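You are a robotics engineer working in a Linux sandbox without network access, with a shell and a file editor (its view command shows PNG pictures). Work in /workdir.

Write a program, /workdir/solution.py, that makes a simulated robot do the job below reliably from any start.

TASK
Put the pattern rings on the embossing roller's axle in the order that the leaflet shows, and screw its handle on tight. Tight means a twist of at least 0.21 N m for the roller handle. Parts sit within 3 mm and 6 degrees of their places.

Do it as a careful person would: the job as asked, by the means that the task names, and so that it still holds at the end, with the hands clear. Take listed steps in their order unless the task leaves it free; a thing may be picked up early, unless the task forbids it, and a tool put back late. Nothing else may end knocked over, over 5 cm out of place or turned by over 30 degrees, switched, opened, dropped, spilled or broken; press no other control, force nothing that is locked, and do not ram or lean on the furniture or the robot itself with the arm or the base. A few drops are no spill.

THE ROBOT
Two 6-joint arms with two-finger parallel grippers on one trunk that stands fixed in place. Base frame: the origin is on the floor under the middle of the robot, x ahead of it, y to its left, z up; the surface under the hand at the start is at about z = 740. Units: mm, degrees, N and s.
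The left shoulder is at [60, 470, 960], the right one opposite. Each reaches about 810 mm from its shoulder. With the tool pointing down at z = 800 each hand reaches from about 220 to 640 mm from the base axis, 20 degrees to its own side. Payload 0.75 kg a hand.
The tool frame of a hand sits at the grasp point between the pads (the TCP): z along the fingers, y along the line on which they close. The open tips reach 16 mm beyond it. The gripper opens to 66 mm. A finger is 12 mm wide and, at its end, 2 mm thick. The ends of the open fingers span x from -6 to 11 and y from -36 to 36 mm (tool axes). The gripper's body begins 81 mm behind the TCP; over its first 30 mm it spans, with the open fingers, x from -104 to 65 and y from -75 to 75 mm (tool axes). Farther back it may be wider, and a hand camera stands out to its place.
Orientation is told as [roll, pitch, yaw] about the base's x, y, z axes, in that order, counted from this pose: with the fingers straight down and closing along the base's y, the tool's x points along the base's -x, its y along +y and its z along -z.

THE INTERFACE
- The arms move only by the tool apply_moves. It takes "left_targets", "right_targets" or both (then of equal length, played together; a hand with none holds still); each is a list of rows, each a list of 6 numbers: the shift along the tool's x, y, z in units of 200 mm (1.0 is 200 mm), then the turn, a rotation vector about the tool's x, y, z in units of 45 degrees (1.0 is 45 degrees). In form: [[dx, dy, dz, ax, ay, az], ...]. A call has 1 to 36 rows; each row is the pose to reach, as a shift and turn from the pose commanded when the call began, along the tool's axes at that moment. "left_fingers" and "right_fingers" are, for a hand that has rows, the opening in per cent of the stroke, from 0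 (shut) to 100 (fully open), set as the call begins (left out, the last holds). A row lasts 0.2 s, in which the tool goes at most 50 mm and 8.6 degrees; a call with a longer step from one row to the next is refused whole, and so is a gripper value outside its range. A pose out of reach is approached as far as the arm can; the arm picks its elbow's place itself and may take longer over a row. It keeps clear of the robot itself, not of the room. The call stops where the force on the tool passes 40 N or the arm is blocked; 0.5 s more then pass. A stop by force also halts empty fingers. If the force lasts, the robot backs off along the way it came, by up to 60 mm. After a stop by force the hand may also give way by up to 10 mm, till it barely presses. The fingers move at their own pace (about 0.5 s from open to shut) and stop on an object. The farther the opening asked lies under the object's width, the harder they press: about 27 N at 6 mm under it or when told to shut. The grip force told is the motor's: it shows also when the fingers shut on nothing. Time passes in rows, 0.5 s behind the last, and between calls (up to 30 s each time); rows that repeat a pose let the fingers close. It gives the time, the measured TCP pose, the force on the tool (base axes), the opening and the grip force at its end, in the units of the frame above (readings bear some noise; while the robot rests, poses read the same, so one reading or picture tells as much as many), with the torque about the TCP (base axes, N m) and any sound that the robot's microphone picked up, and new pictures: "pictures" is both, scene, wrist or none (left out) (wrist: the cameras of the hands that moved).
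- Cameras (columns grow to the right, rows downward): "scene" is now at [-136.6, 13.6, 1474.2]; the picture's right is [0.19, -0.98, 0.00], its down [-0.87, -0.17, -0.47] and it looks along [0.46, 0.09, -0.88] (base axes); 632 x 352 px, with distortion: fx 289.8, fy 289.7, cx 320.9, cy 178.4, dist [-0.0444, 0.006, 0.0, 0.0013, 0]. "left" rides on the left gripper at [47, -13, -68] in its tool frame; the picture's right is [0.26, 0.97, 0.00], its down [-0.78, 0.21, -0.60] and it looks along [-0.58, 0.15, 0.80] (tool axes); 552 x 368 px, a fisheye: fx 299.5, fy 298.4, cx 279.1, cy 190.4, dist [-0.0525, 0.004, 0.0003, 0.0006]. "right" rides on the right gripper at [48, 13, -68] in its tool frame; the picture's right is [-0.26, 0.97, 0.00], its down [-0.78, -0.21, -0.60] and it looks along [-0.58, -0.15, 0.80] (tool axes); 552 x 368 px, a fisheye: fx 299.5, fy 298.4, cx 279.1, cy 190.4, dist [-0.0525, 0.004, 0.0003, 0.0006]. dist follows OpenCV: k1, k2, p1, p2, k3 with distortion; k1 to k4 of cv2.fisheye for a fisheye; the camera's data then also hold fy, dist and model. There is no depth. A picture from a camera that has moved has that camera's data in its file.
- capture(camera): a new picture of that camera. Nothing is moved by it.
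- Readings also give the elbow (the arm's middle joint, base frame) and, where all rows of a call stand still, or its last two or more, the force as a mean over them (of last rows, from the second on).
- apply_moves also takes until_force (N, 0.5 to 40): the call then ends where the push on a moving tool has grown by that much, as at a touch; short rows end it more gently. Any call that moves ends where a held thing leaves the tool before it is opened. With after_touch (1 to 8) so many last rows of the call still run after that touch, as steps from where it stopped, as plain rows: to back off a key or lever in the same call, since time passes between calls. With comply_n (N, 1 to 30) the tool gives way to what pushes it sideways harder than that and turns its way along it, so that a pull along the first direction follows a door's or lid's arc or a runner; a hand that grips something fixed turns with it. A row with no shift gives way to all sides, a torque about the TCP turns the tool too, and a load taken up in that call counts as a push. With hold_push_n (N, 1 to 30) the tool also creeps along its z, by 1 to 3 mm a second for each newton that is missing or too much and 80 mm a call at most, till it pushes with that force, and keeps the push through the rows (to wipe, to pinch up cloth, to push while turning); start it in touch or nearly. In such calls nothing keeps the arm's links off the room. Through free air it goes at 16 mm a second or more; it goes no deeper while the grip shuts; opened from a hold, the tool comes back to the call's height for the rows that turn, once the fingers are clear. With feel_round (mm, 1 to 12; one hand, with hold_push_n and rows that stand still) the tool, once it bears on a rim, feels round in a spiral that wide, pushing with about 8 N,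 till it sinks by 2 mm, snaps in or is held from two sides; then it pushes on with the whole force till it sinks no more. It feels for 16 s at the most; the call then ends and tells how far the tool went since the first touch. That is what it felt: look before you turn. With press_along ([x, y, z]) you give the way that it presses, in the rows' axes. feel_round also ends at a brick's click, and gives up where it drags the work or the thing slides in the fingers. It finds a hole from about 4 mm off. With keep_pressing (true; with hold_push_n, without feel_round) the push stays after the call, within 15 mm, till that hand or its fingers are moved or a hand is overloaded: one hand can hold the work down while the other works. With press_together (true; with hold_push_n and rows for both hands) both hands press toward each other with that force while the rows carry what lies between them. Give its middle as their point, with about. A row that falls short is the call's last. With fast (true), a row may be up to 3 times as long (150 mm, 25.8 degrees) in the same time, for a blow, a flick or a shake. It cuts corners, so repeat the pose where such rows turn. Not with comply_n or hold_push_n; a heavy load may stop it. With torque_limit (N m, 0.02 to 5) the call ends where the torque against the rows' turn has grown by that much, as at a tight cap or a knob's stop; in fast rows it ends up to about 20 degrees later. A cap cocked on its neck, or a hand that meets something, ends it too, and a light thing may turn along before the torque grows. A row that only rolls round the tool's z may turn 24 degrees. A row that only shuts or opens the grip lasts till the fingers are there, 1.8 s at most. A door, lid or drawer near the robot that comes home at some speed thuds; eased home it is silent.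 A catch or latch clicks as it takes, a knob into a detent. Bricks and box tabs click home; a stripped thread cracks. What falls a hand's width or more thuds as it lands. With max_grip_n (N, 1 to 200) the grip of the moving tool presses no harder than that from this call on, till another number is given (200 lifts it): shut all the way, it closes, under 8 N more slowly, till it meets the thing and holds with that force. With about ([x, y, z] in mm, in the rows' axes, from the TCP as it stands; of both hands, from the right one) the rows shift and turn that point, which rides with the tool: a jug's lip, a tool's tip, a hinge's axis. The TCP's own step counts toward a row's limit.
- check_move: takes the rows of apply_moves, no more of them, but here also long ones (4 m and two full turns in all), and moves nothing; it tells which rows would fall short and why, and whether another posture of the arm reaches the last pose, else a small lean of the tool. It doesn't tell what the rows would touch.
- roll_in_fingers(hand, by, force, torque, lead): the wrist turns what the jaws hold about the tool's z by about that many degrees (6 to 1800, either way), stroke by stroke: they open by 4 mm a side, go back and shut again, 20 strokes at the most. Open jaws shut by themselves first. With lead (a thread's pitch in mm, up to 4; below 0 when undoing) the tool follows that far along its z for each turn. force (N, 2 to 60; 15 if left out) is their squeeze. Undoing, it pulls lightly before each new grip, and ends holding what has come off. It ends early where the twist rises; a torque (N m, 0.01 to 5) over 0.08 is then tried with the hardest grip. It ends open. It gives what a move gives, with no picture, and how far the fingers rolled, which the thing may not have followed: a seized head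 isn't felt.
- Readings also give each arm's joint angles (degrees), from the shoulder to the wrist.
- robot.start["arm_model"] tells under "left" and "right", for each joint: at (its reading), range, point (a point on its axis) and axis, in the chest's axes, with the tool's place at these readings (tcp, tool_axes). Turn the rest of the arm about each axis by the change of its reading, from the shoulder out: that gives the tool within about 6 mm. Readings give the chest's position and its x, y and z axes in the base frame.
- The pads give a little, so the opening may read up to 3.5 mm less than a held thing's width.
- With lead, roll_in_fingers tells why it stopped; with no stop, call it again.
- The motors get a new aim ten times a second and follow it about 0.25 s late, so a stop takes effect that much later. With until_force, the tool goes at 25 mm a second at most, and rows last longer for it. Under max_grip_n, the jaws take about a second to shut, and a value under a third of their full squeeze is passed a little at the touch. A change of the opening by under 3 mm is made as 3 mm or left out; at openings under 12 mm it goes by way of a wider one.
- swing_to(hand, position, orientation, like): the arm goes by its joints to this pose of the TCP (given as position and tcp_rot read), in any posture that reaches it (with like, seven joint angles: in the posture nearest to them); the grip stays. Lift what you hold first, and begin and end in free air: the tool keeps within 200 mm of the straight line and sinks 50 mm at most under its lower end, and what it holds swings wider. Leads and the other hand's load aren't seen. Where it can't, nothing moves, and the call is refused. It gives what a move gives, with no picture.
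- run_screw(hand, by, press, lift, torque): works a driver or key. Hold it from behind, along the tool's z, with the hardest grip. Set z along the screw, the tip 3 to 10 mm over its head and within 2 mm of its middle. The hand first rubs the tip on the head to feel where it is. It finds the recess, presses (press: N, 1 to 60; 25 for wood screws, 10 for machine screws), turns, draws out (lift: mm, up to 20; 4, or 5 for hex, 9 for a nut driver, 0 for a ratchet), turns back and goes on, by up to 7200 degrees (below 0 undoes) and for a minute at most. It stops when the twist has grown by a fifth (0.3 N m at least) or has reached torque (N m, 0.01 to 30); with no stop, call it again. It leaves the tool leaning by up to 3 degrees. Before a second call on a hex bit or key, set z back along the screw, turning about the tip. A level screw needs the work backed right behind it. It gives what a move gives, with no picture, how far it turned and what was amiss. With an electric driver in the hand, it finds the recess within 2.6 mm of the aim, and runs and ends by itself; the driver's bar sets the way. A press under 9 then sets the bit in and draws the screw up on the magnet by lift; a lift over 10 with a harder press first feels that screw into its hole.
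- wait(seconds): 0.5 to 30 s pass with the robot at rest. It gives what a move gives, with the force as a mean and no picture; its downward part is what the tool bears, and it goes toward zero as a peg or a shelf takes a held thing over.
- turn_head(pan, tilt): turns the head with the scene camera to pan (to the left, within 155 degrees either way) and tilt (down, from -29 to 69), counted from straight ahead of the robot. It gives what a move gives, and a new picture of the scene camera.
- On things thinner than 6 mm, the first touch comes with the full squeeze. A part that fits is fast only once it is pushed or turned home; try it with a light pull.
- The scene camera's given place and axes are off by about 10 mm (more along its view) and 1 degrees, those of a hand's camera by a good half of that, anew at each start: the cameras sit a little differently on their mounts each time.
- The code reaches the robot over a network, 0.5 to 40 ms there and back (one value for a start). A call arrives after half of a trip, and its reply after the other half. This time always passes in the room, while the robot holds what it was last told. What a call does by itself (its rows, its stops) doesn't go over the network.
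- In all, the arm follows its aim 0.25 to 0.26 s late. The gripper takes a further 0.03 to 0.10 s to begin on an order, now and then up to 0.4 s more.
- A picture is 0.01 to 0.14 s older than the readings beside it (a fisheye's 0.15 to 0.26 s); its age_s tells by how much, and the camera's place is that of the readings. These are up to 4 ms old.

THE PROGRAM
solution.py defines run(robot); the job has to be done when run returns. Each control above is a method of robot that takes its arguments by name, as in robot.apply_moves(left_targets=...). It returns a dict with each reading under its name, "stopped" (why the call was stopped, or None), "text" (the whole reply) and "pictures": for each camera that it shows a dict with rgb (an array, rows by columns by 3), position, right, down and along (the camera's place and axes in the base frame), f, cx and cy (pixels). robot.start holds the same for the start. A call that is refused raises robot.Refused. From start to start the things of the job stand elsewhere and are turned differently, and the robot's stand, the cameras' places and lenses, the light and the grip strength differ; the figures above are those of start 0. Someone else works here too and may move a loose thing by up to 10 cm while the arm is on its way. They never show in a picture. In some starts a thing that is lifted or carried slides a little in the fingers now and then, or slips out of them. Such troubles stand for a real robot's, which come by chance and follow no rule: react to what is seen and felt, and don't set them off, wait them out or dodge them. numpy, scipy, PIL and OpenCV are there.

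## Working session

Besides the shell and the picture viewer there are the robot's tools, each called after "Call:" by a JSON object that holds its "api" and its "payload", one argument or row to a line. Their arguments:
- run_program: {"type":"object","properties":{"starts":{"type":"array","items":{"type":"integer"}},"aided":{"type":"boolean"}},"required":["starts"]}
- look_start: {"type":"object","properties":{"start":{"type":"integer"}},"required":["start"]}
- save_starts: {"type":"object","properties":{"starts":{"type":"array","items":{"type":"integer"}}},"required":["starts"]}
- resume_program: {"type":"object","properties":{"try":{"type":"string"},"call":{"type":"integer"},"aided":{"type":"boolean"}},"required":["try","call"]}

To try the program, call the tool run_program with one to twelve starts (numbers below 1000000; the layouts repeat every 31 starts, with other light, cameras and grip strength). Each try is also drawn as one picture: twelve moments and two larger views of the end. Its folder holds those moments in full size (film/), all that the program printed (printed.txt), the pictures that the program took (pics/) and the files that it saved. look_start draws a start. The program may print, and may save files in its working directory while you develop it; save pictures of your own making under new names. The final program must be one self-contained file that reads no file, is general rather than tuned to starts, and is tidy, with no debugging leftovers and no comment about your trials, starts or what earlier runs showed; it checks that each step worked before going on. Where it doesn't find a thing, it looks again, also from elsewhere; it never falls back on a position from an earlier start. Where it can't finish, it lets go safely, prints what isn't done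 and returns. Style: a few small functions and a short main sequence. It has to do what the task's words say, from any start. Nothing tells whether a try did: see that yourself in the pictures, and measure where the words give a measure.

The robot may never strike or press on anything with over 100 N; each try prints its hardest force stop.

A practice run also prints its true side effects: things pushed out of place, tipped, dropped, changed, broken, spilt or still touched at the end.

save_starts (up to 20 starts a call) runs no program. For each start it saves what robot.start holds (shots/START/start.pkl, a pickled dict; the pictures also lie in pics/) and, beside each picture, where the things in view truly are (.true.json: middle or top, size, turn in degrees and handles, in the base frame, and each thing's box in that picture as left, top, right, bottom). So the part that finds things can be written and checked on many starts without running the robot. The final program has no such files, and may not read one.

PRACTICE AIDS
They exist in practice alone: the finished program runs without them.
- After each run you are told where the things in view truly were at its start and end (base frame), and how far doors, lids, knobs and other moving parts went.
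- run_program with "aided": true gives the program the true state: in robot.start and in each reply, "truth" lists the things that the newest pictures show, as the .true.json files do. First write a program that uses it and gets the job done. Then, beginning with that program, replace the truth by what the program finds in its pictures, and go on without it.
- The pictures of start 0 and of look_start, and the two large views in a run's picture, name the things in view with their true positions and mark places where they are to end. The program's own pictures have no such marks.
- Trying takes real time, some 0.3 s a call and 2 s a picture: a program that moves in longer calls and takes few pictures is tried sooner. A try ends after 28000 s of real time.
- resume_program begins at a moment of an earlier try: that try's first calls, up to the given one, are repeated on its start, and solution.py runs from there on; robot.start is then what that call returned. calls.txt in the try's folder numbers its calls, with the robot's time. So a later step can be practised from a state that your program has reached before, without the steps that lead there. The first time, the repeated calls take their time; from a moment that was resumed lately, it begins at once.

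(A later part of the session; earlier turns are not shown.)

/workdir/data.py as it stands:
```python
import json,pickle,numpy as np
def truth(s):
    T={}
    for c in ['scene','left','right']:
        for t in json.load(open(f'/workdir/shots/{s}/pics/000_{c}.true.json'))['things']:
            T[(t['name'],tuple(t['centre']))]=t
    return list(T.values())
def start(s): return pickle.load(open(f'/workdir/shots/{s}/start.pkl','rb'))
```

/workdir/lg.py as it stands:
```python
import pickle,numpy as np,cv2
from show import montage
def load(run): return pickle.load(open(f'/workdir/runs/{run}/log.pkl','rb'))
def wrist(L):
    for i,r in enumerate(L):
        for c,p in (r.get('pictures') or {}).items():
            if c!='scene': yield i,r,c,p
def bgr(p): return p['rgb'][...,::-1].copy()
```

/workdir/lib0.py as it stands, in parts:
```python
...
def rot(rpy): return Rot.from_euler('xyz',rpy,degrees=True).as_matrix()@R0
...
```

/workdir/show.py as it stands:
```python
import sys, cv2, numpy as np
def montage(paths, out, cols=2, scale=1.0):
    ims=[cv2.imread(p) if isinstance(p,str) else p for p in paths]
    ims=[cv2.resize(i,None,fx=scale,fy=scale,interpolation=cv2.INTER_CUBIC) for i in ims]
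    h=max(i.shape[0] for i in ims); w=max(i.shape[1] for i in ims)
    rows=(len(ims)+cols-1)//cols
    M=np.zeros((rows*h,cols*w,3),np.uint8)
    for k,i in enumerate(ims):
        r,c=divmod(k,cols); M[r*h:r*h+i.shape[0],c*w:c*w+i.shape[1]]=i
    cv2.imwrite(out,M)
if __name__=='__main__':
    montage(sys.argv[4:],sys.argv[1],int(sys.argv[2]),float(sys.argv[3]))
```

View /workdir/v/a.png

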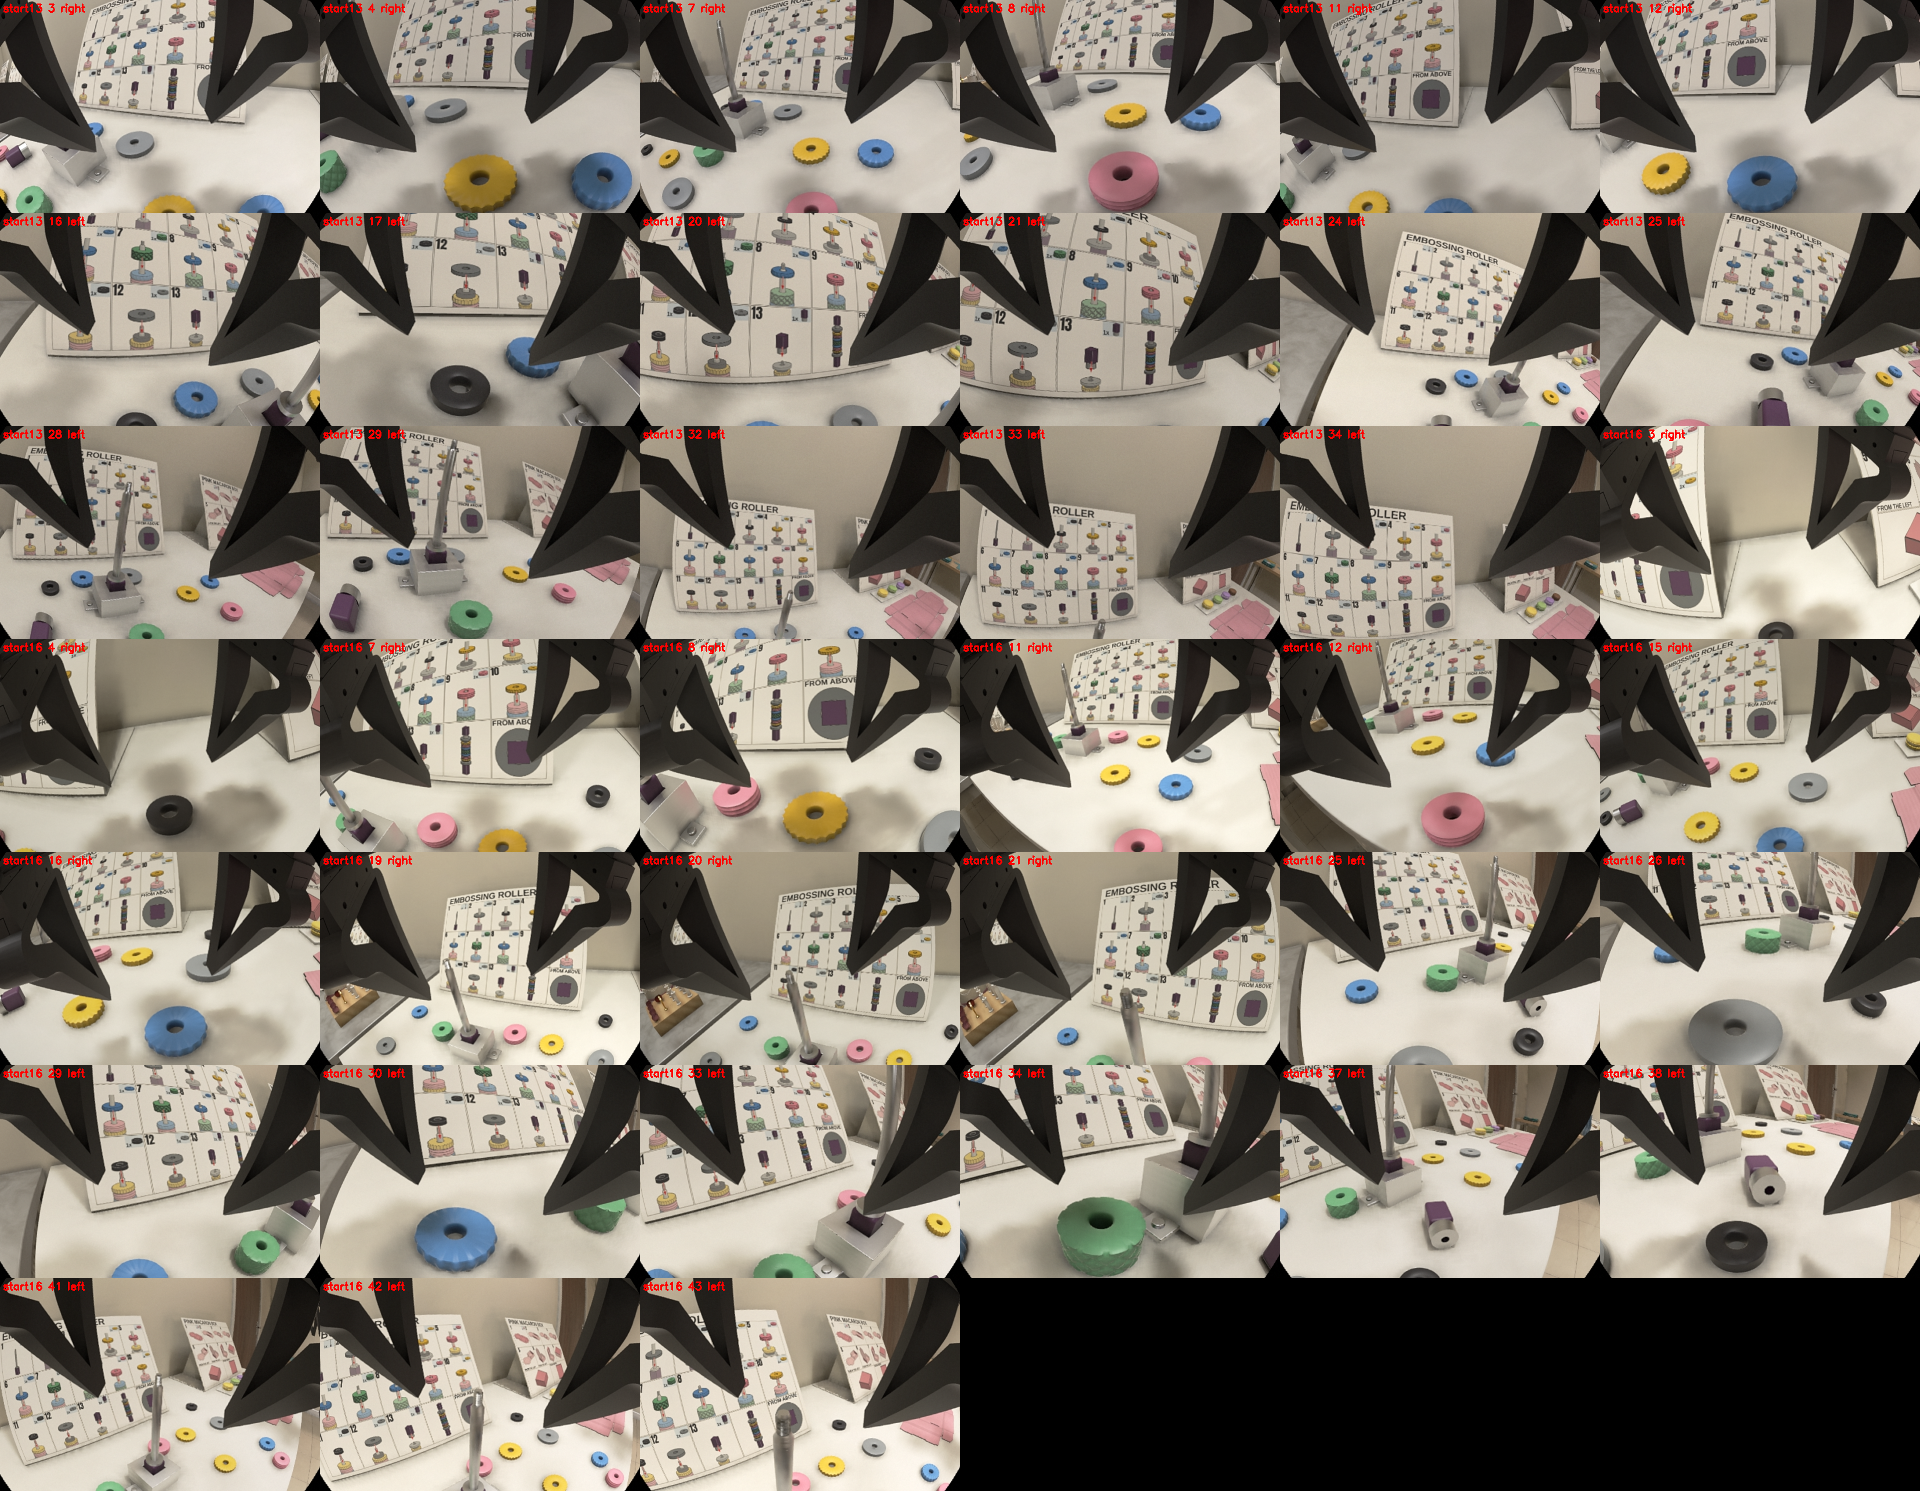

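View /workdir/runs/007_start13/film.png

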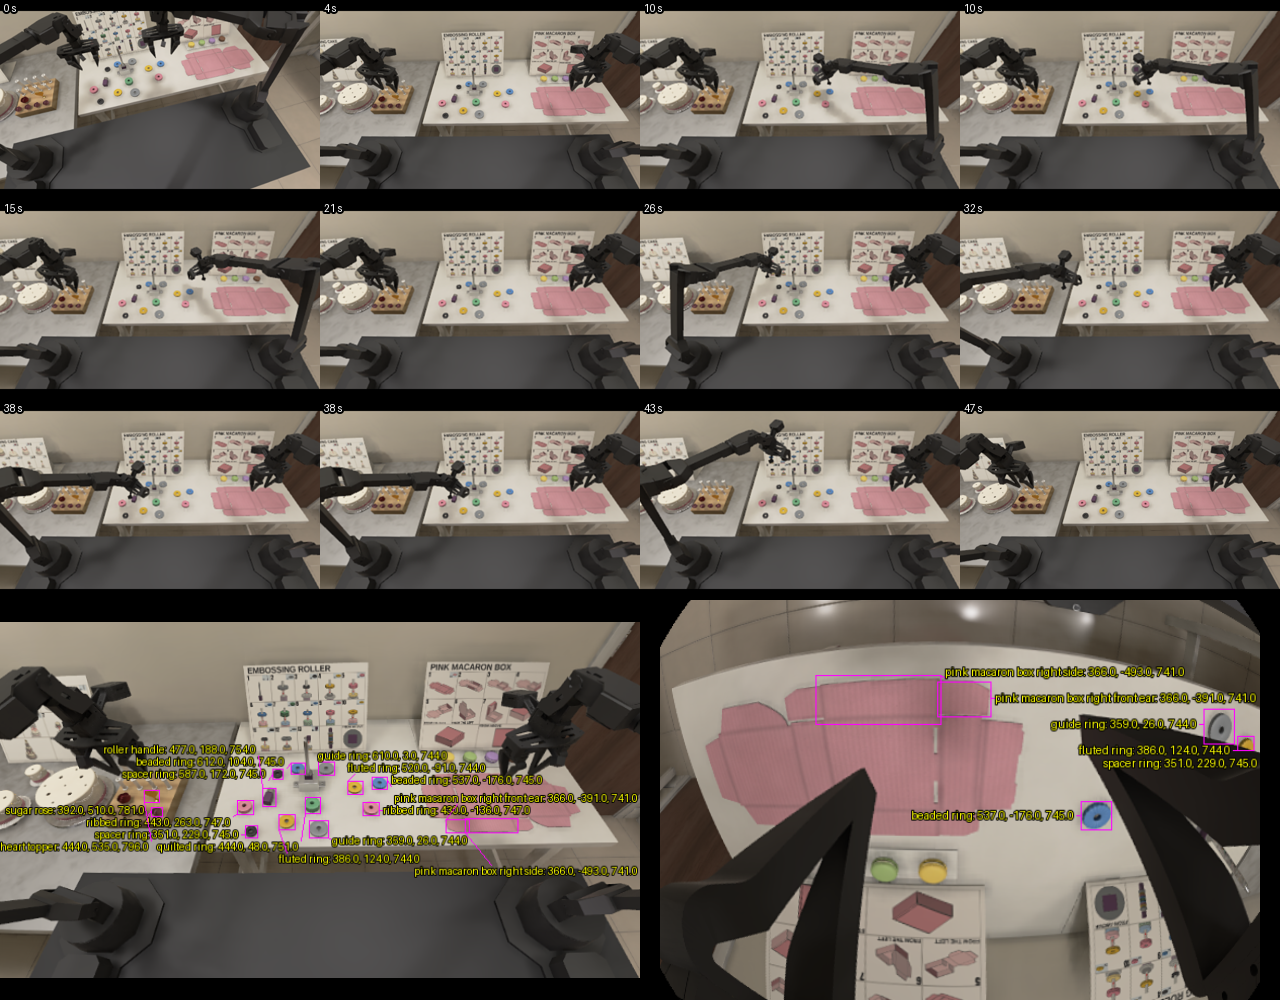

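```bash
cd /workdir; python3 - <<'EOF'
from lg import *
L=load('007_start16')
for i,r in enumerate(L):
    b=[t['centre'] for t in r.get('truth',[]) if t['name']=='beaded ring' and t['centre'][1]<0]
    if b and r['pictures']: print(i,r['clock'],b,r['right_position'])
ims=[]
def crop(run,i,x,y,w=200,h=140):
    r=load(run)[i]; p=list(r['pictures'].values())[0]
    im=cv2.rotate(bgr(p),cv2.ROTATE_180); return im[y:y+h,x:x+w]
A='007_start13';B='007_start16'
ims=[crop(A,4,180,228),crop(A,8,180,228),crop(A,12,180,228),crop(A,17,140,228),crop(B,26,140,228),crop(B,34,140,228),crop(B,38,150,110),crop(B,43,150,200),crop(B,21,190,210)]
montage(ims,'v/a.png',3,3.1)
EOF
```

```text
0 0.0 [[403.0, -269.0, 745.0]] [303.2, -181.9, 1096.8]
1 4.5 [[403.0, -269.0, 745.0]] [300.5, -399.9, 1046.0]
3 7.8 [[403.0, -269.0, 745.0]] [608.0, -304.4, 849.3]
4 8.7 [[403.0, -269.0, 745.0]] [607.2, -304.8, 787.7]
7 12.0 [[403.0, -269.0, 745.0]] [534.8, -181.9, 847.9]
8 12.9 [[403.0, -269.0, 745.0]] [535.1, -184.3, 789.1]
11 16.8 [[403.0, -269.0, 745.0]] [296.7, -257.6, 849.3]
12 17.7 [[403.0, -269.0, 745.0]] [294.6, -257.8, 789.6]
15 20.9 [[403.0, -269.0, 745.0]] [399.3, -268.8, 850.4]
16 21.8 [[367.0, -288.0, 745.0]] [401.2, -268.2, 789.8]
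19 25.3 [[350.0, -297.0, 745.0]] [411.3, -123.0, 983.5]
20 26.2 [[350.0, -297.0, 745.0]] [451.1, -79.1, 974.9]
21 27.3 [[350.0, -297.0, 745.0]] [487.2, -43.1, 961.8]
25 33.7 [[350.0, -297.0, 745.0]] [302.2, -402.1, 1047.2]
26 34.6 [[350.0, -297.0, 745.0]] [302.1, -402.1, 1047.2]
29 37.9 [[350.0, -297.0, 745.0]] [301.8, -402.2, 1047.0]
30 38.8 [[350.0, -297.0, 745.0]] [301.6, -402.3, 1047.0]
33 42.0 [[350.0, -297.0, 745.0]] [301.4, -402.4, 1047.0]
34 42.9 [[350.0, -297.0, 745.0]] [301.4, -402.4, 1047.0]
37 46.3 [[350.0, -297.0, 745.0]] [301.2, -402.5, 1047.0]
38 47.2 [[350.0, -297.0, 745.0]] [301.1, -402.5, 1047.0]
41 50.3 [[350.0, -297.0, 745.0]] [301.2, -402.5, 1047.2]
42 51.2 [[350.0, -297.0, 745.0]] [301.2, -402.5, 1047.2]
43 52.1 [[350.0, -297.0, 745.0]] [301.2, -402.5, 1047.2]
```

View /workdir/v/a.png

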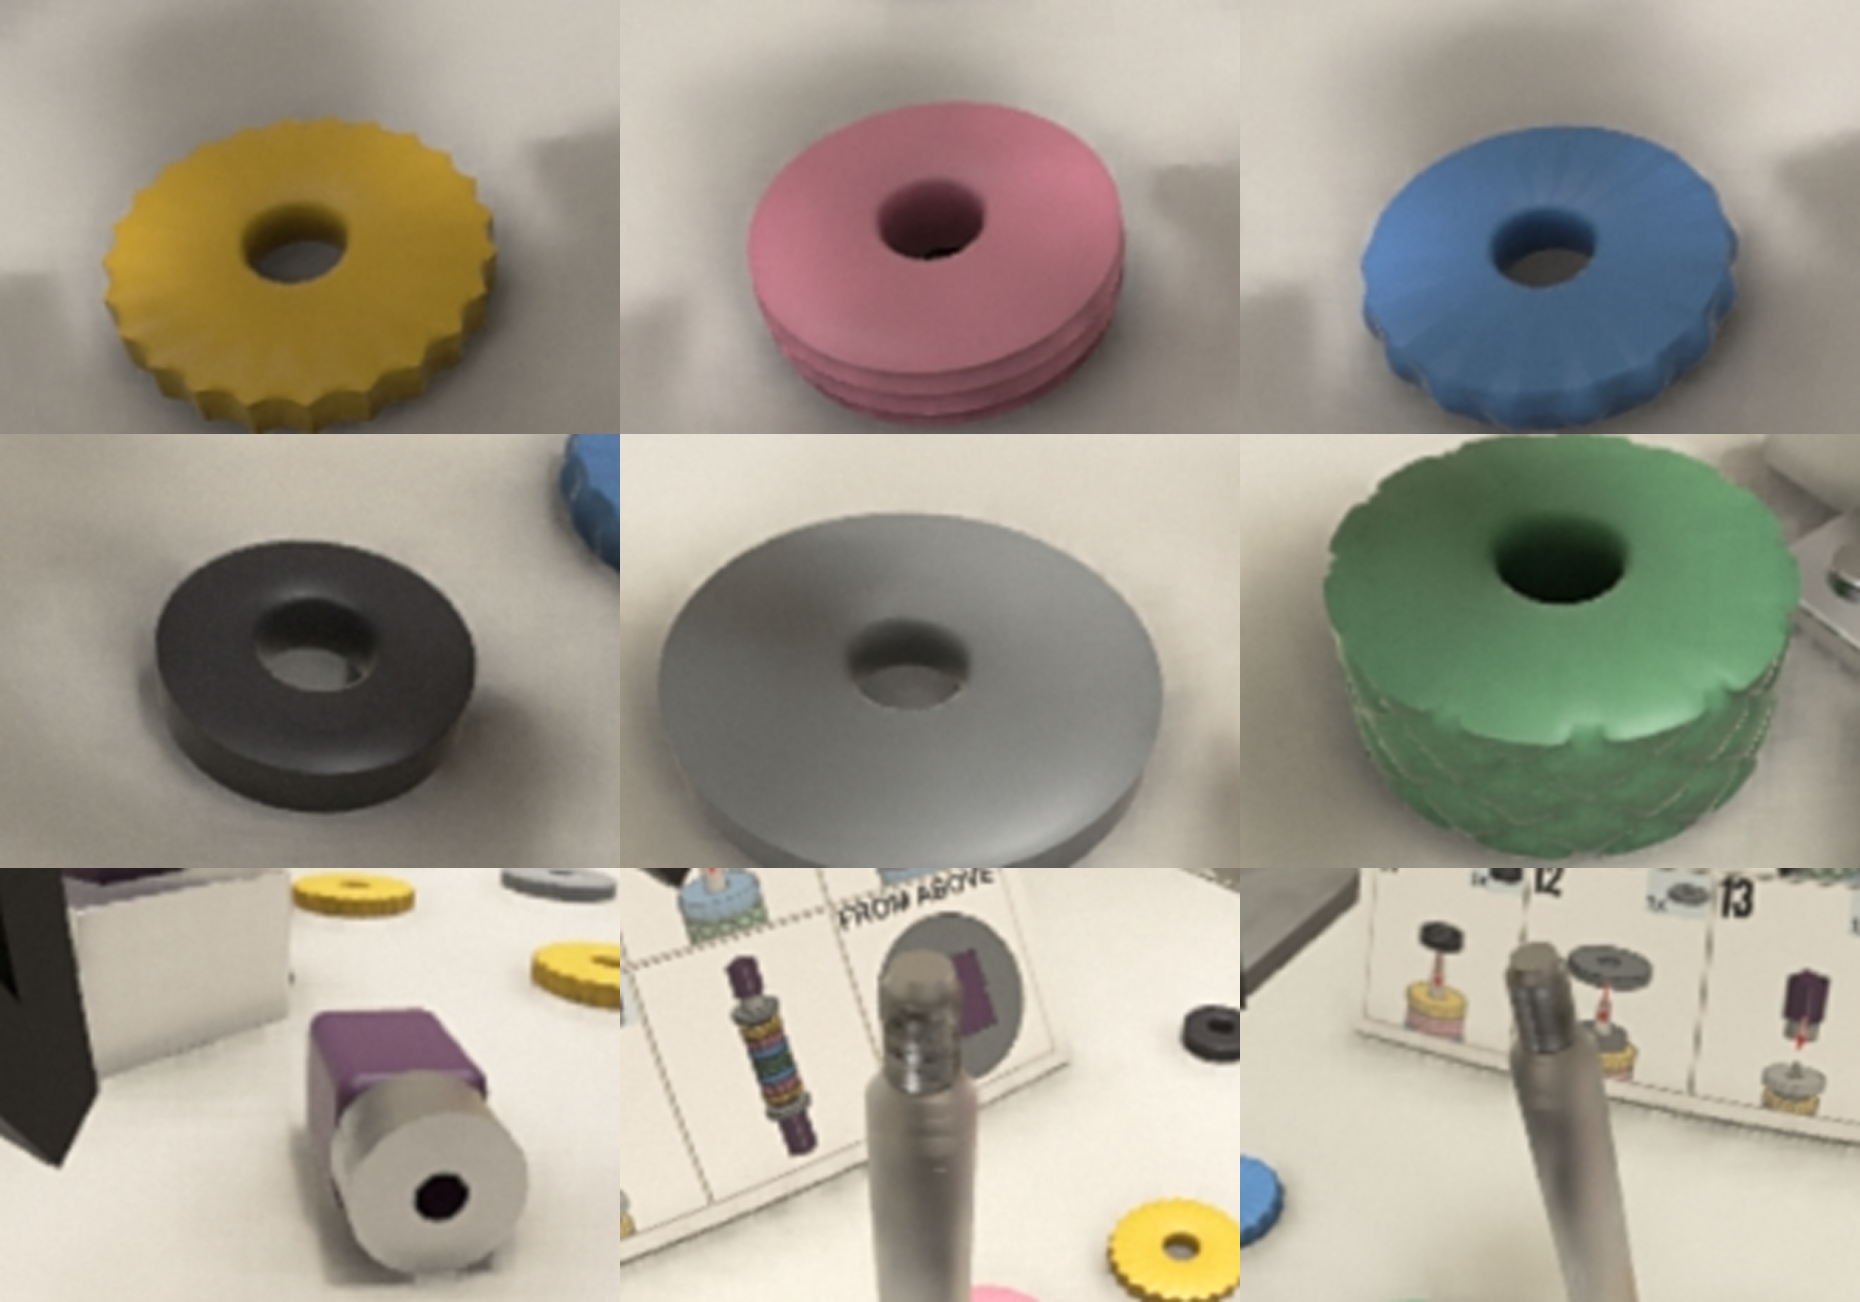

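```bash
cd /workdir; cat > vis0.py <<'EOF'
import numpy as np, cv2
from scipy.spatial.transform import Rotation as Rot
from scipy.optimize import least_squares
def axes(p):
    U,_,V=np.linalg.svd(np.array([p['right'],p['down'],p['along']]).T); return U@V
def pix(p,Y):
    r=np.hypot(Y[...,0],Y[...,1])+1e-9; d=p['dist']
    if p['model']=='fisheye':
        t=np.arctan2(r,Y[...,2]); k=t*(1+d[0]*t**2+d[1]*t**4+d[2]*t**6+d[3]*t**8)/r
        return np.stack([p['f']*k*Y[...,0]+p['cx'],p['fy']*k*Y[...,1]+p['cy']],-1)
    x,y=Y[...,0]/Y[...,2],Y[...,1]/Y[...,2]; r2=x*x+y*y; k=1+d[0]*r2+d[1]*r2**2+d[4]*r2**3
    return np.stack([p['f']*(x*k+2*d[2]*x*y+d[3]*(r2+2*x*x))+p['cx'],p['fy']*(y*k+d[2]*(r2+2*y*y)+2*d[3]*x*y)+p['cy']],-1)
def ray(p,uv):
    uv=np.asarray(uv,float); x=(uv[...,0]-p['cx'])/p['f']; y=(uv[...,1]-p['cy'])/p['fy']; td=np.hypot(x,y)+1e-12; t=td.copy(); d=p['dist']
    for _ in range(20): t=td/(1+d[0]*t**2+d[1]*t**4+d[2]*t**6+d[3]*t**8)
    return np.stack([np.sin(t)*x/td,np.sin(t)*y/td,np.cos(t)],-1)
DIM={'guide':(28,9),'spacer':(18,10),'fluted':(24.4,9),'ribbed':(24,15),'beaded':(24.3,10),'quilted':(24,22)}
HUE={'fluted':(15,35),'ribbed':(160,185),'beaded':(95,115),'quilted':(45,80)}
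def blobs(p):
    im=p['rgb'].astype('f'); g=im.sum(2); sel=(g>np.percentile(g,50))&(g<np.percentile(g,90))
    w=np.median(im[sel],0); im=np.clip(im/w*w.min(),0,255).astype(np.uint8)
    hsv=cv2.cvtColor(im,cv2.COLOR_RGB2HSV); out=[]
    for k,(a,b) in HUE.items():
        m=((((hsv[...,0].astype(int)-a)%180)<=(b-a))&(hsv[...,1]>(45 if k!='fluted' else 90))&(hsv[...,2]>35)).astype(np.uint8)
        m=cv2.morphologyEx(m,cv2.MORPH_OPEN,np.ones((2,2)),anchor=(0,0)) if 0 else m
        for c in cv2.findContours(m,cv2.RETR_EXTERNAL,cv2.CHAIN_APPROX_NONE)[0]:
            if cv2.contourArea(c)<120: continue
            x,y,w_,h_=cv2.boundingRect(c)
            if x<2 or y<2 or x+w_>m.shape[1]-2 or y+h_>m.shape[0]-2: continue
            h=cv2.convexHull(c); M=cv2.moments(h)
            if cv2.contourArea(c)<.88*M['m00']: continue
            out.append((k,np.array([M['m10'],M['m01']])/M['m00'],np.sqrt(M['m00'])+.7))
    return out
A=np.linspace(0,2*np.pi,48,endpoint=False)
def sil(p,C,R,kind,c):
    r,h=DIM[kind]; P=np.r_[[[c[0]+r*np.cos(a),c[1]+r*np.sin(a),z] for z in(740,740+h) for a in A]]
    M=cv2.moments(cv2.convexHull(pix(p,(P-C)@R).astype('f')*100)); return np.array([M['m10'],M['m01']])/M['m00']/100,np.sqrt(M['m00'])/100
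def matches(p,rings,C=None,R=None,tol=45):
    C=p['position'] if C is None else C; R=axes(p) if R is None else R; out=[]
    B=blobs(p)
    for t in rings:
        k=t['name'].split()[0]
        if k not in HUE or ((t['centre']-C)@R)[2]<20: continue
        c,s=sil(p,C,R,k,t['centre'])
        b=[x for x in B if x[0]==k and np.linalg.norm(x[1]-c)<tol and .85<x[2]/s<1.18]
        if len(b)==1: out.append((k,t['centre'],b[0][1],b[0][2]))
    return out
def resid(p,C,R,ms):
    e=[]
    for k,c,uv,s in ms:
        a,b=sil(p,C,R,k,c); e+=list(a-uv)+[(b-s)*.7]
    return np.array(e)
EOF
cat > an1.py <<'EOF'
from lg import *; from vis0 import *; from kin import *; from lib0 import rot,rpy
import sys
def obs(run):
    L=load(run); rings=[t for t in L[0]['truth'] if t['name'].endswith(' ring')]
    O={'left':[],'right':[]}
    for i,r,c,p in wrist(L):
        rr=[t for t in rings if not(run.endswith('16') and t['centre'][:2]==[403,-269] and i>15)]
        ms=matches(p,rr)
        if ms: O[c].append((i,r,p,ms))
    return O
if __name__=='__main__':
  for run in sys.argv[1:]:
    O=obs(run)
    for c in O:
        for i,r,p,ms in O[c]:
            if len(ms)<4: continue
            f=lambda x:resid(p,p['position']+x[:3],Rot.from_rotvec(x[3:],degrees=True).as_matrix()@axes(p),ms)
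            s=least_squares(f,np.zeros(6)+1e-2,diff_step=None,x_scale=[3,3,3,1,1,1],loss='soft_l1',f_scale=.5,jac=lambda x:np.array([(f(x+d)-f(x-d))/.1 for d in np.eye(6)*.05]).T)
            Rt=rot(r[c+'_tcp_rot'])
            print(run[4:],c,i,len(ms),'dC tool',s.x[:3]@Rt,'rot base',s.x[3:],'rot tool',s.x[3:]@Rt,'rms %.2f'%np.sqrt(np.mean(s.fun**2)),np.array(r[c+'_position']).round(),np.array(r[c+'_tcp_rot']).round())
EOF
python3 an1.py 007_start5 007_start6 007_start13 007_start16 007_start12
```

```text
start5 left 0 6 dC tool [-9.28  7.58 19.41] rot base [ 1.07 -0.2  -0.79] rot tool [-1.08 -0.21  0.78] rms 0.43 [ 306.  177. 1087.] [ 1.  0. -0.]
start5 left 41 4 dC tool [-6.96 19.43 20.45] rot base [ 1.1  -0.97  1.28] rot tool [-1.91  0.15 -0.34] rms 0.48 [365. 141. 978.] [  0. -31. -47.]
start5 left 42 4 dC tool [-7.56  1.9  -5.24] rot base [ 3.28 -0.45  0.24] rot tool [-2.3   2.1   1.16] rms 0.80 [403. 101. 973.] [  0. -32. -47.]
start5 right 0 5 dC tool [ 19.31  12.5  -12.67] rot base [ 1.11 -2.41 -1.74] rot tool [-1.11 -2.4   1.76] rms 0.39 [ 325. -137. 1006.] [-1.  0.  0.]
start6 left 0 5 dC tool [-5.09 -1.1   5.04] rot base [ 2.33 -1.25  0.8 ] rot tool [-2.33 -1.23 -0.84] rms 0.35 [ 331.  123. 1028.] [ 1.  1. -0.]
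start6 left 37 4 dC tool [-8.8  -1.75 -3.67] rot base [ 1.58  0.51 -0.6 ] rot tool [-0.14  1.58  0.77] rms 0.56 [282. 160. 851.] [  0. -30. -54.]
start6 right 7 4 dC tool [-7.52 -6.82  2.25] rot base [-1.51  1.23 -0.38] rot tool [0.26 1.94 0.29] rms 0.90 [ 286. -219.  850.] [  0. -30.  48.]
start13 left 0 7 dC tool [-4.9  -4.17  4.79] rot base [-0.21 -0.31  1.87] rot tool [ 0.23 -0.29 -1.87] rms 0.44 [ 376.  181. 1005.] [ 1.  1. -0.]
start13 left 24 4 dC tool [-6.3  -6.36 -7.01] rot base [-1.   -0.07  2.  ] rot tool [-0.48 -0.63 -2.09] rms 0.44 [444. 245. 910.] [ -5. -37. -22.]
start13 left 28 4 dC tool [ -5.56 -10.53   0.09] rot base [-0.98 -0.16  2.07] rot tool [-0.77 -0.84 -1.99] rms 0.54 [396. 104. 923.] [ -2. -37. -42.]
start13 right 0 5 dC tool [-2.08 -4.62 -0.42] rot base [1.79 0.06 0.66] rot tool [-1.79  0.04 -0.67] rms 0.42 [ 323. -142. 1043.] [-0.  0.  0.]
start16 left 0 4 dC tool [25.19  5.86 28.53] rot base [-0.12 -6.93 -3.92] rot tool [ 0.04 -6.98  3.82] rms 0.41 [ 348.   54. 1034.] [ 1.  1. -0.]
start16 right 0 4 dC tool [  6.95   7.85 -14.12] rot base [ 1.62 -0.12 -3.19] rot tool [-1.64 -0.09  3.18] rms 0.65 [ 303. -182. 1097.] [-1.  0.  0.]
start16 right 11 4 dC tool [ -0.53   4.49 -27.59] rot base [ 2.53  1.73 -2.22] rot tool [-1.53 -0.43  3.44] rms 0.57 [ 297. -258.  849.] [  0. -30.  42.]
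start16 right 19 4 dC tool [ 24.23   5.19 -22.04] rot base [ 1.63 -0.45 -4.18] rot tool [ 1.48 -1.46  4.01] rms 0.47 [ 411. -123.  984.] [ -0. -32.  45.]
start12 left 0 4 dC tool [-3.75  0.15  1.91] rot base [ 1.53 -2.06  0.77] rot tool [-1.53 -2.05 -0.81] rms 0.37 [ 331.  122. 1005.] [ 1.  1. -0.]
start12 left 42 4 dC tool [  6.81 -10.43  -3.82] rot base [ 3.03 -2.   -0.19] rot tool [-2.9   0.86  2.01] rms 0.44 [452.  48. 973.] [ -0. -32. -47.]
start12 right 0 6 dC tool [ 1.    1.06 -7.74] rot base [0.92 2.94 0.54] rot tool [-0.92  2.93 -0.59] rms 0.47 [ 310. -169. 1069.] [-1.  1.  0.]
start12 right 3 4 dC tool [  0.32  -1.09 -12.23] rot base [ 0.11  2.1  -1.55] rot tool [-0.72  1.25  2.18] rms 0.66 [379. -76. 847.] [  0. -29.  51.]
```

```bash
cd /workdir; cat > an2.py <<'EOF'
from an1 import *
def cam(r,c,p,x):
    s=1 if c=='right' else -1
    P=np.array(r[c+'_position']); R=rot(r[c+'_tcp_rot']); q=ik(P,R,s)
    m=R.T@(p['position']-P); Rm=R.T@axes(p)
    P2,R2=fk(q+x[:6],s)
    return P2+R2@(m+x[6:9]), R2@Rot.from_rotvec(x[9:12],degrees=True).as_matrix()@Rm
for run in sys.argv[1:]:
    O=obs(run)
    for c in O:
        pri=np.r_[[2]*6,[4]*3,[.5]*3]
        def f(x): return np.r_[np.concatenate([resid(p,*cam(r,c,p,x),ms) for i,r,p,ms in O[c]]),x/pri*.7]
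        s=least_squares(f,np.zeros(12),loss='soft_l1',f_scale=1,jac=lambda x:np.array([(f(x+d)-f(x-d))/.1 for d in np.eye(12)*.05]).T,max_nfev=15)
        e=s.fun[:-12]
        print(run,c,len(O[c]),len(e)//3,'dq',s.x[:6],'m',s.x[6:9],s.x[9:],'med %.2f p90 %.2f'%(np.median(abs(e)),np.percentile(abs(e),90)))
        i,r,p,ms=O[c][0]; R=rot(r[c+'_tcp_rot']); print('    mount',R.T@(p['position']-r[c+'_position']),p['f'],p['cx'],p['cy'],p['dist'])
EOF
time python3 an2.py 007_start5 007_start6 007_start13 007_start16 007_start12
```

```text
007_start5 left 8 23 dq [-0.92  1.02 -3.36 -1.1   3.47 -1.1 ] m [-13.48  -1.44   1.88] [-0.19  2.75  0.27] med 1.27 p90 6.99
    mount [ 47.77 -11.75 -68.13] 299.5 279.1 190.4 [-0.05  0.    0.    0.  ]
007_start5 right 11 25 dq [ 1.   -0.08  0.06 -1.46 -2.66  3.25] m [  9.66  17.   -32.5 ] [1.9  2.47 0.12] med 1.09 p90 4.22
    mount [ 43.18  11.37 -62.72] 299.5 279.1 190.4 [-0.05  0.    0.    0.  ]
007_start6 left 10 24 dq [ 0.43  0.56  0.14 -1.56  0.85  0.88] m [-16.16  -0.38  -7.4 ] [-0.12  0.89 -0.03] med 0.94 p90 2.51
    mount [ 48.17 -13.41 -68.39] 299.5 279.1 190.4 [-0.05  0.    0.    0.  ]
007_start6 right 9 22 dq [-0.35  0.28 -0.49 -0.25  1.94  0.3 ] m [-10.78  -4.38  -0.05] [0.33 0.69 0.02] med 0.85 p90 3.54
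    mount [ 47.7   13.69 -67.34] 299.5 279.1 190.4 [-0.05  0.    0.    0.  ]
007_start13 left 6 22 dq [ 0.29 -1.23  1.56  0.37 -1.07  1.79] m [-7.87  0.01  3.92] [-0.17 -0.25 -0.08] med 0.64 p90 1.43
    mount [ 46.76 -13.85 -68.16] 299.5 279.1 190.4 [-0.05  0.    0.    0.  ]
007_start13 right 5 13 dq [-0.45 -2.25  3.02  1.47 -2.52 -1.5 ] m [-11.35  -2.09  -5.09] [ 0.29  0.79 -0.09] med 0.85 p90 2.78
    mount [ 49.    13.27 -67.08] 299.5 279.1 190.4 [-0.05  0.    0.    0.  ]
007_start16 left 12 23 dq [ 0.75  0.16 -1.37 -2.82  0.4  -2.64] m [-2.03 -0.91  0.89] [-0.06  1.17  1.48] med 1.12 p90 4.13
    mount [ 48.14 -13.1  -68.09] 299.5 279.1 190.4 [-0.05  0.    0.    0.  ]
007_start16 right 10 25 dq [-1.03  0.48 -1.62  0.31  0.79  2.09] m [  0.19  11.69 -41.77] [-0.64  2.79  0.04] med 0.93 p90 5.17
    mount [ 47.44  13.64 -67.56] 299.5 279.1 190.4 [-0.05  0.    0.    0.  ]
007_start12 left 12 28 dq [ 0.56 -0.41 -0.33 -3.69  1.28  1.17] m [ -7.93 -11.98  -6.  ] [-0.5   2.08  0.2 ] med 1.18 p90 4.46
    mount [ 47.87 -11.55 -68.13] 299.5 279.1 190.4 [-0.05  0.    0.    0.  ]
007_start12 right 11 23 dq [-0.59 -0.46  0.85  2.67  0.22 -0.86] m [ -8.58   0.97 -13.17] [ 0.19  1.51 -0.08] med 0.82 p90 3.20
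    mount [ 46.66  11.74 -67.46] 299.5 279.1 190.4 [-0.05  0.    0.    0.  ]
real	0m25.803s
user	0m25.426s
sys	0m0.285s
```

```bash
cd /workdir; python3 - <<'EOF'
from data import *; from lib0 import *; from vis0 import *
from show import montage
ims=[]
for s in range(31):
    S=start(s); o=[]
    for c in ('left','right'):
        p=S['pictures'][c]; R=rot(S[c+'_tcp_rot'])
        o+=[R.T@(p['position']-S[c+'_position']),R.T@p['along'],p['f'],p['cx'],p['dist'][0]]
    p=S['pictures']['scene']
    if s<12: print(s,*o,p['f'],p['cx'],p['position'])
    if s<20:
        c='right'; p=S['pictures'][c]; R=rot(S[c+'_tcp_rot']); im=p['rgb'][...,::-1].copy()
        for y in(-33,33):
            for x in (-6,0,6,11):
                uv=pix(p,(S[c+'_position']+R@[x,y,16]-p['position'])@axes(p)); cv2.circle(im,tuple(uv.round().astype(int)),2,(0,0,255),-1)
        ims.append(im[60:260,120:440])
montage(ims,'v/a.png',5,1.2)
EOF
```

```text
0 [ 46.52 -13.18 -67.91] [-0.58  0.15  0.8 ] 299.5 279.1 -0.0525 [ 48.82  12.47 -67.1 ] [-0.58 -0.15  0.8 ] 299.5 279.1 -0.0525 289.8 320.9 [-136.6   13.6 1474.2]
1 [ 46.33 -12.13 -68.13] [-0.58  0.15  0.8 ] 299.5 279.1 -0.0525 [ 48.41  11.14 -67.58] [-0.58 -0.15  0.8 ] 299.5 279.1 -0.0525 296.5 320.9 [-122.6  -23.1 1491.6]
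2 [ 47.28 -13.16 -67.47] [-0.58  0.15  0.8 ] 299.5 279.1 -0.0525 [ 48.84  12.81 -67.58] [-0.58 -0.15  0.8 ] 299.5 279.1 -0.0525 265.3 320.9 [-114.7   -9.1 1499.6]
3 [ 47.24 -13.61 -68.19] [-0.58  0.15  0.8 ] 299.5 279.1 -0.0525 [ 48.52  13.76 -67.31] [-0.58 -0.15  0.8 ] 299.5 279.1 -0.0525 275.9 320.9 [-121.    25.4 1494.9]
4 [ 46.53 -12.19 -68.28] [-0.58  0.15  0.8 ] 299.5 279.1 -0.0525 [ 48.31  11.15 -67.45] [-0.58 -0.15  0.8 ] 299.5 279.1 -0.0525 262.1 320.9 [-127.8  -11.9 1482.5]
5 [ 47.77 -11.75 -68.13] [-0.58  0.15  0.8 ] 299.5 279.1 -0.0525 [ 43.18  11.37 -62.72] [-0.58 -0.15  0.8 ] 299.5 279.1 -0.0525 292.2 320.9 [-119.    23.1 1496.9]
6 [ 48.17 -13.41 -68.39] [-0.58  0.15  0.8 ] 299.5 279.1 -0.0525 [ 47.7   13.69 -67.34] [-0.58 -0.15  0.8 ] 299.5 279.1 -0.0525 297.2 320.9 [-133.7   11.  1476.4]
7 [ 47.91 -13.57 -67.87] [-0.58  0.15  0.8 ] 299.5 279.1 -0.0525 [ 47.97  13.96 -67.27] [-0.58 -0.15  0.8 ] 299.5 279.1 -0.0525 281.8 320.9 [-129.    11.1 1481. ]
8 [ 46.17 -12.14 -68.25] [-0.58  0.15  0.8 ] 299.5 279.1 -0.0525 [ 48.24  11.26 -67.3 ] [-0.58 -0.15  0.8 ] 299.5 279.1 -0.0525 316.7 320.9 [-128.8    0.6 1480.4]
9 [ 46.79 -11.81 -67.91] [-0.58  0.15  0.8 ] 299.5 279.1 -0.0525 [ 47.65  11.38 -67.19] [-0.58 -0.15  0.8 ] 299.5 279.1 -0.0525 295.4 320.9 [-126.1   21.4 1486.6]
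10 [ 47.28 -13.83 -68.2 ] [-0.58  0.15  0.8 ] 299.5 279.1 -0.0525 [ 48.72  13.65 -67.52] [-0.58 -0.15  0.8 ] 299.5 279.1 -0.0525 297.2 320.9 [-120.3  -19.6 1493.5]
11 [ 46.92 -13.61 -67.97] [-0.58  0.15  0.8 ] 299.5 279.1 -0.0525 [ 48.87  13.07 -67.15] [-0.58 -0.15  0.8 ] 299.5 279.1 -0.0525 306.3 320.9 [-120.9    9.7 1490.6]
```

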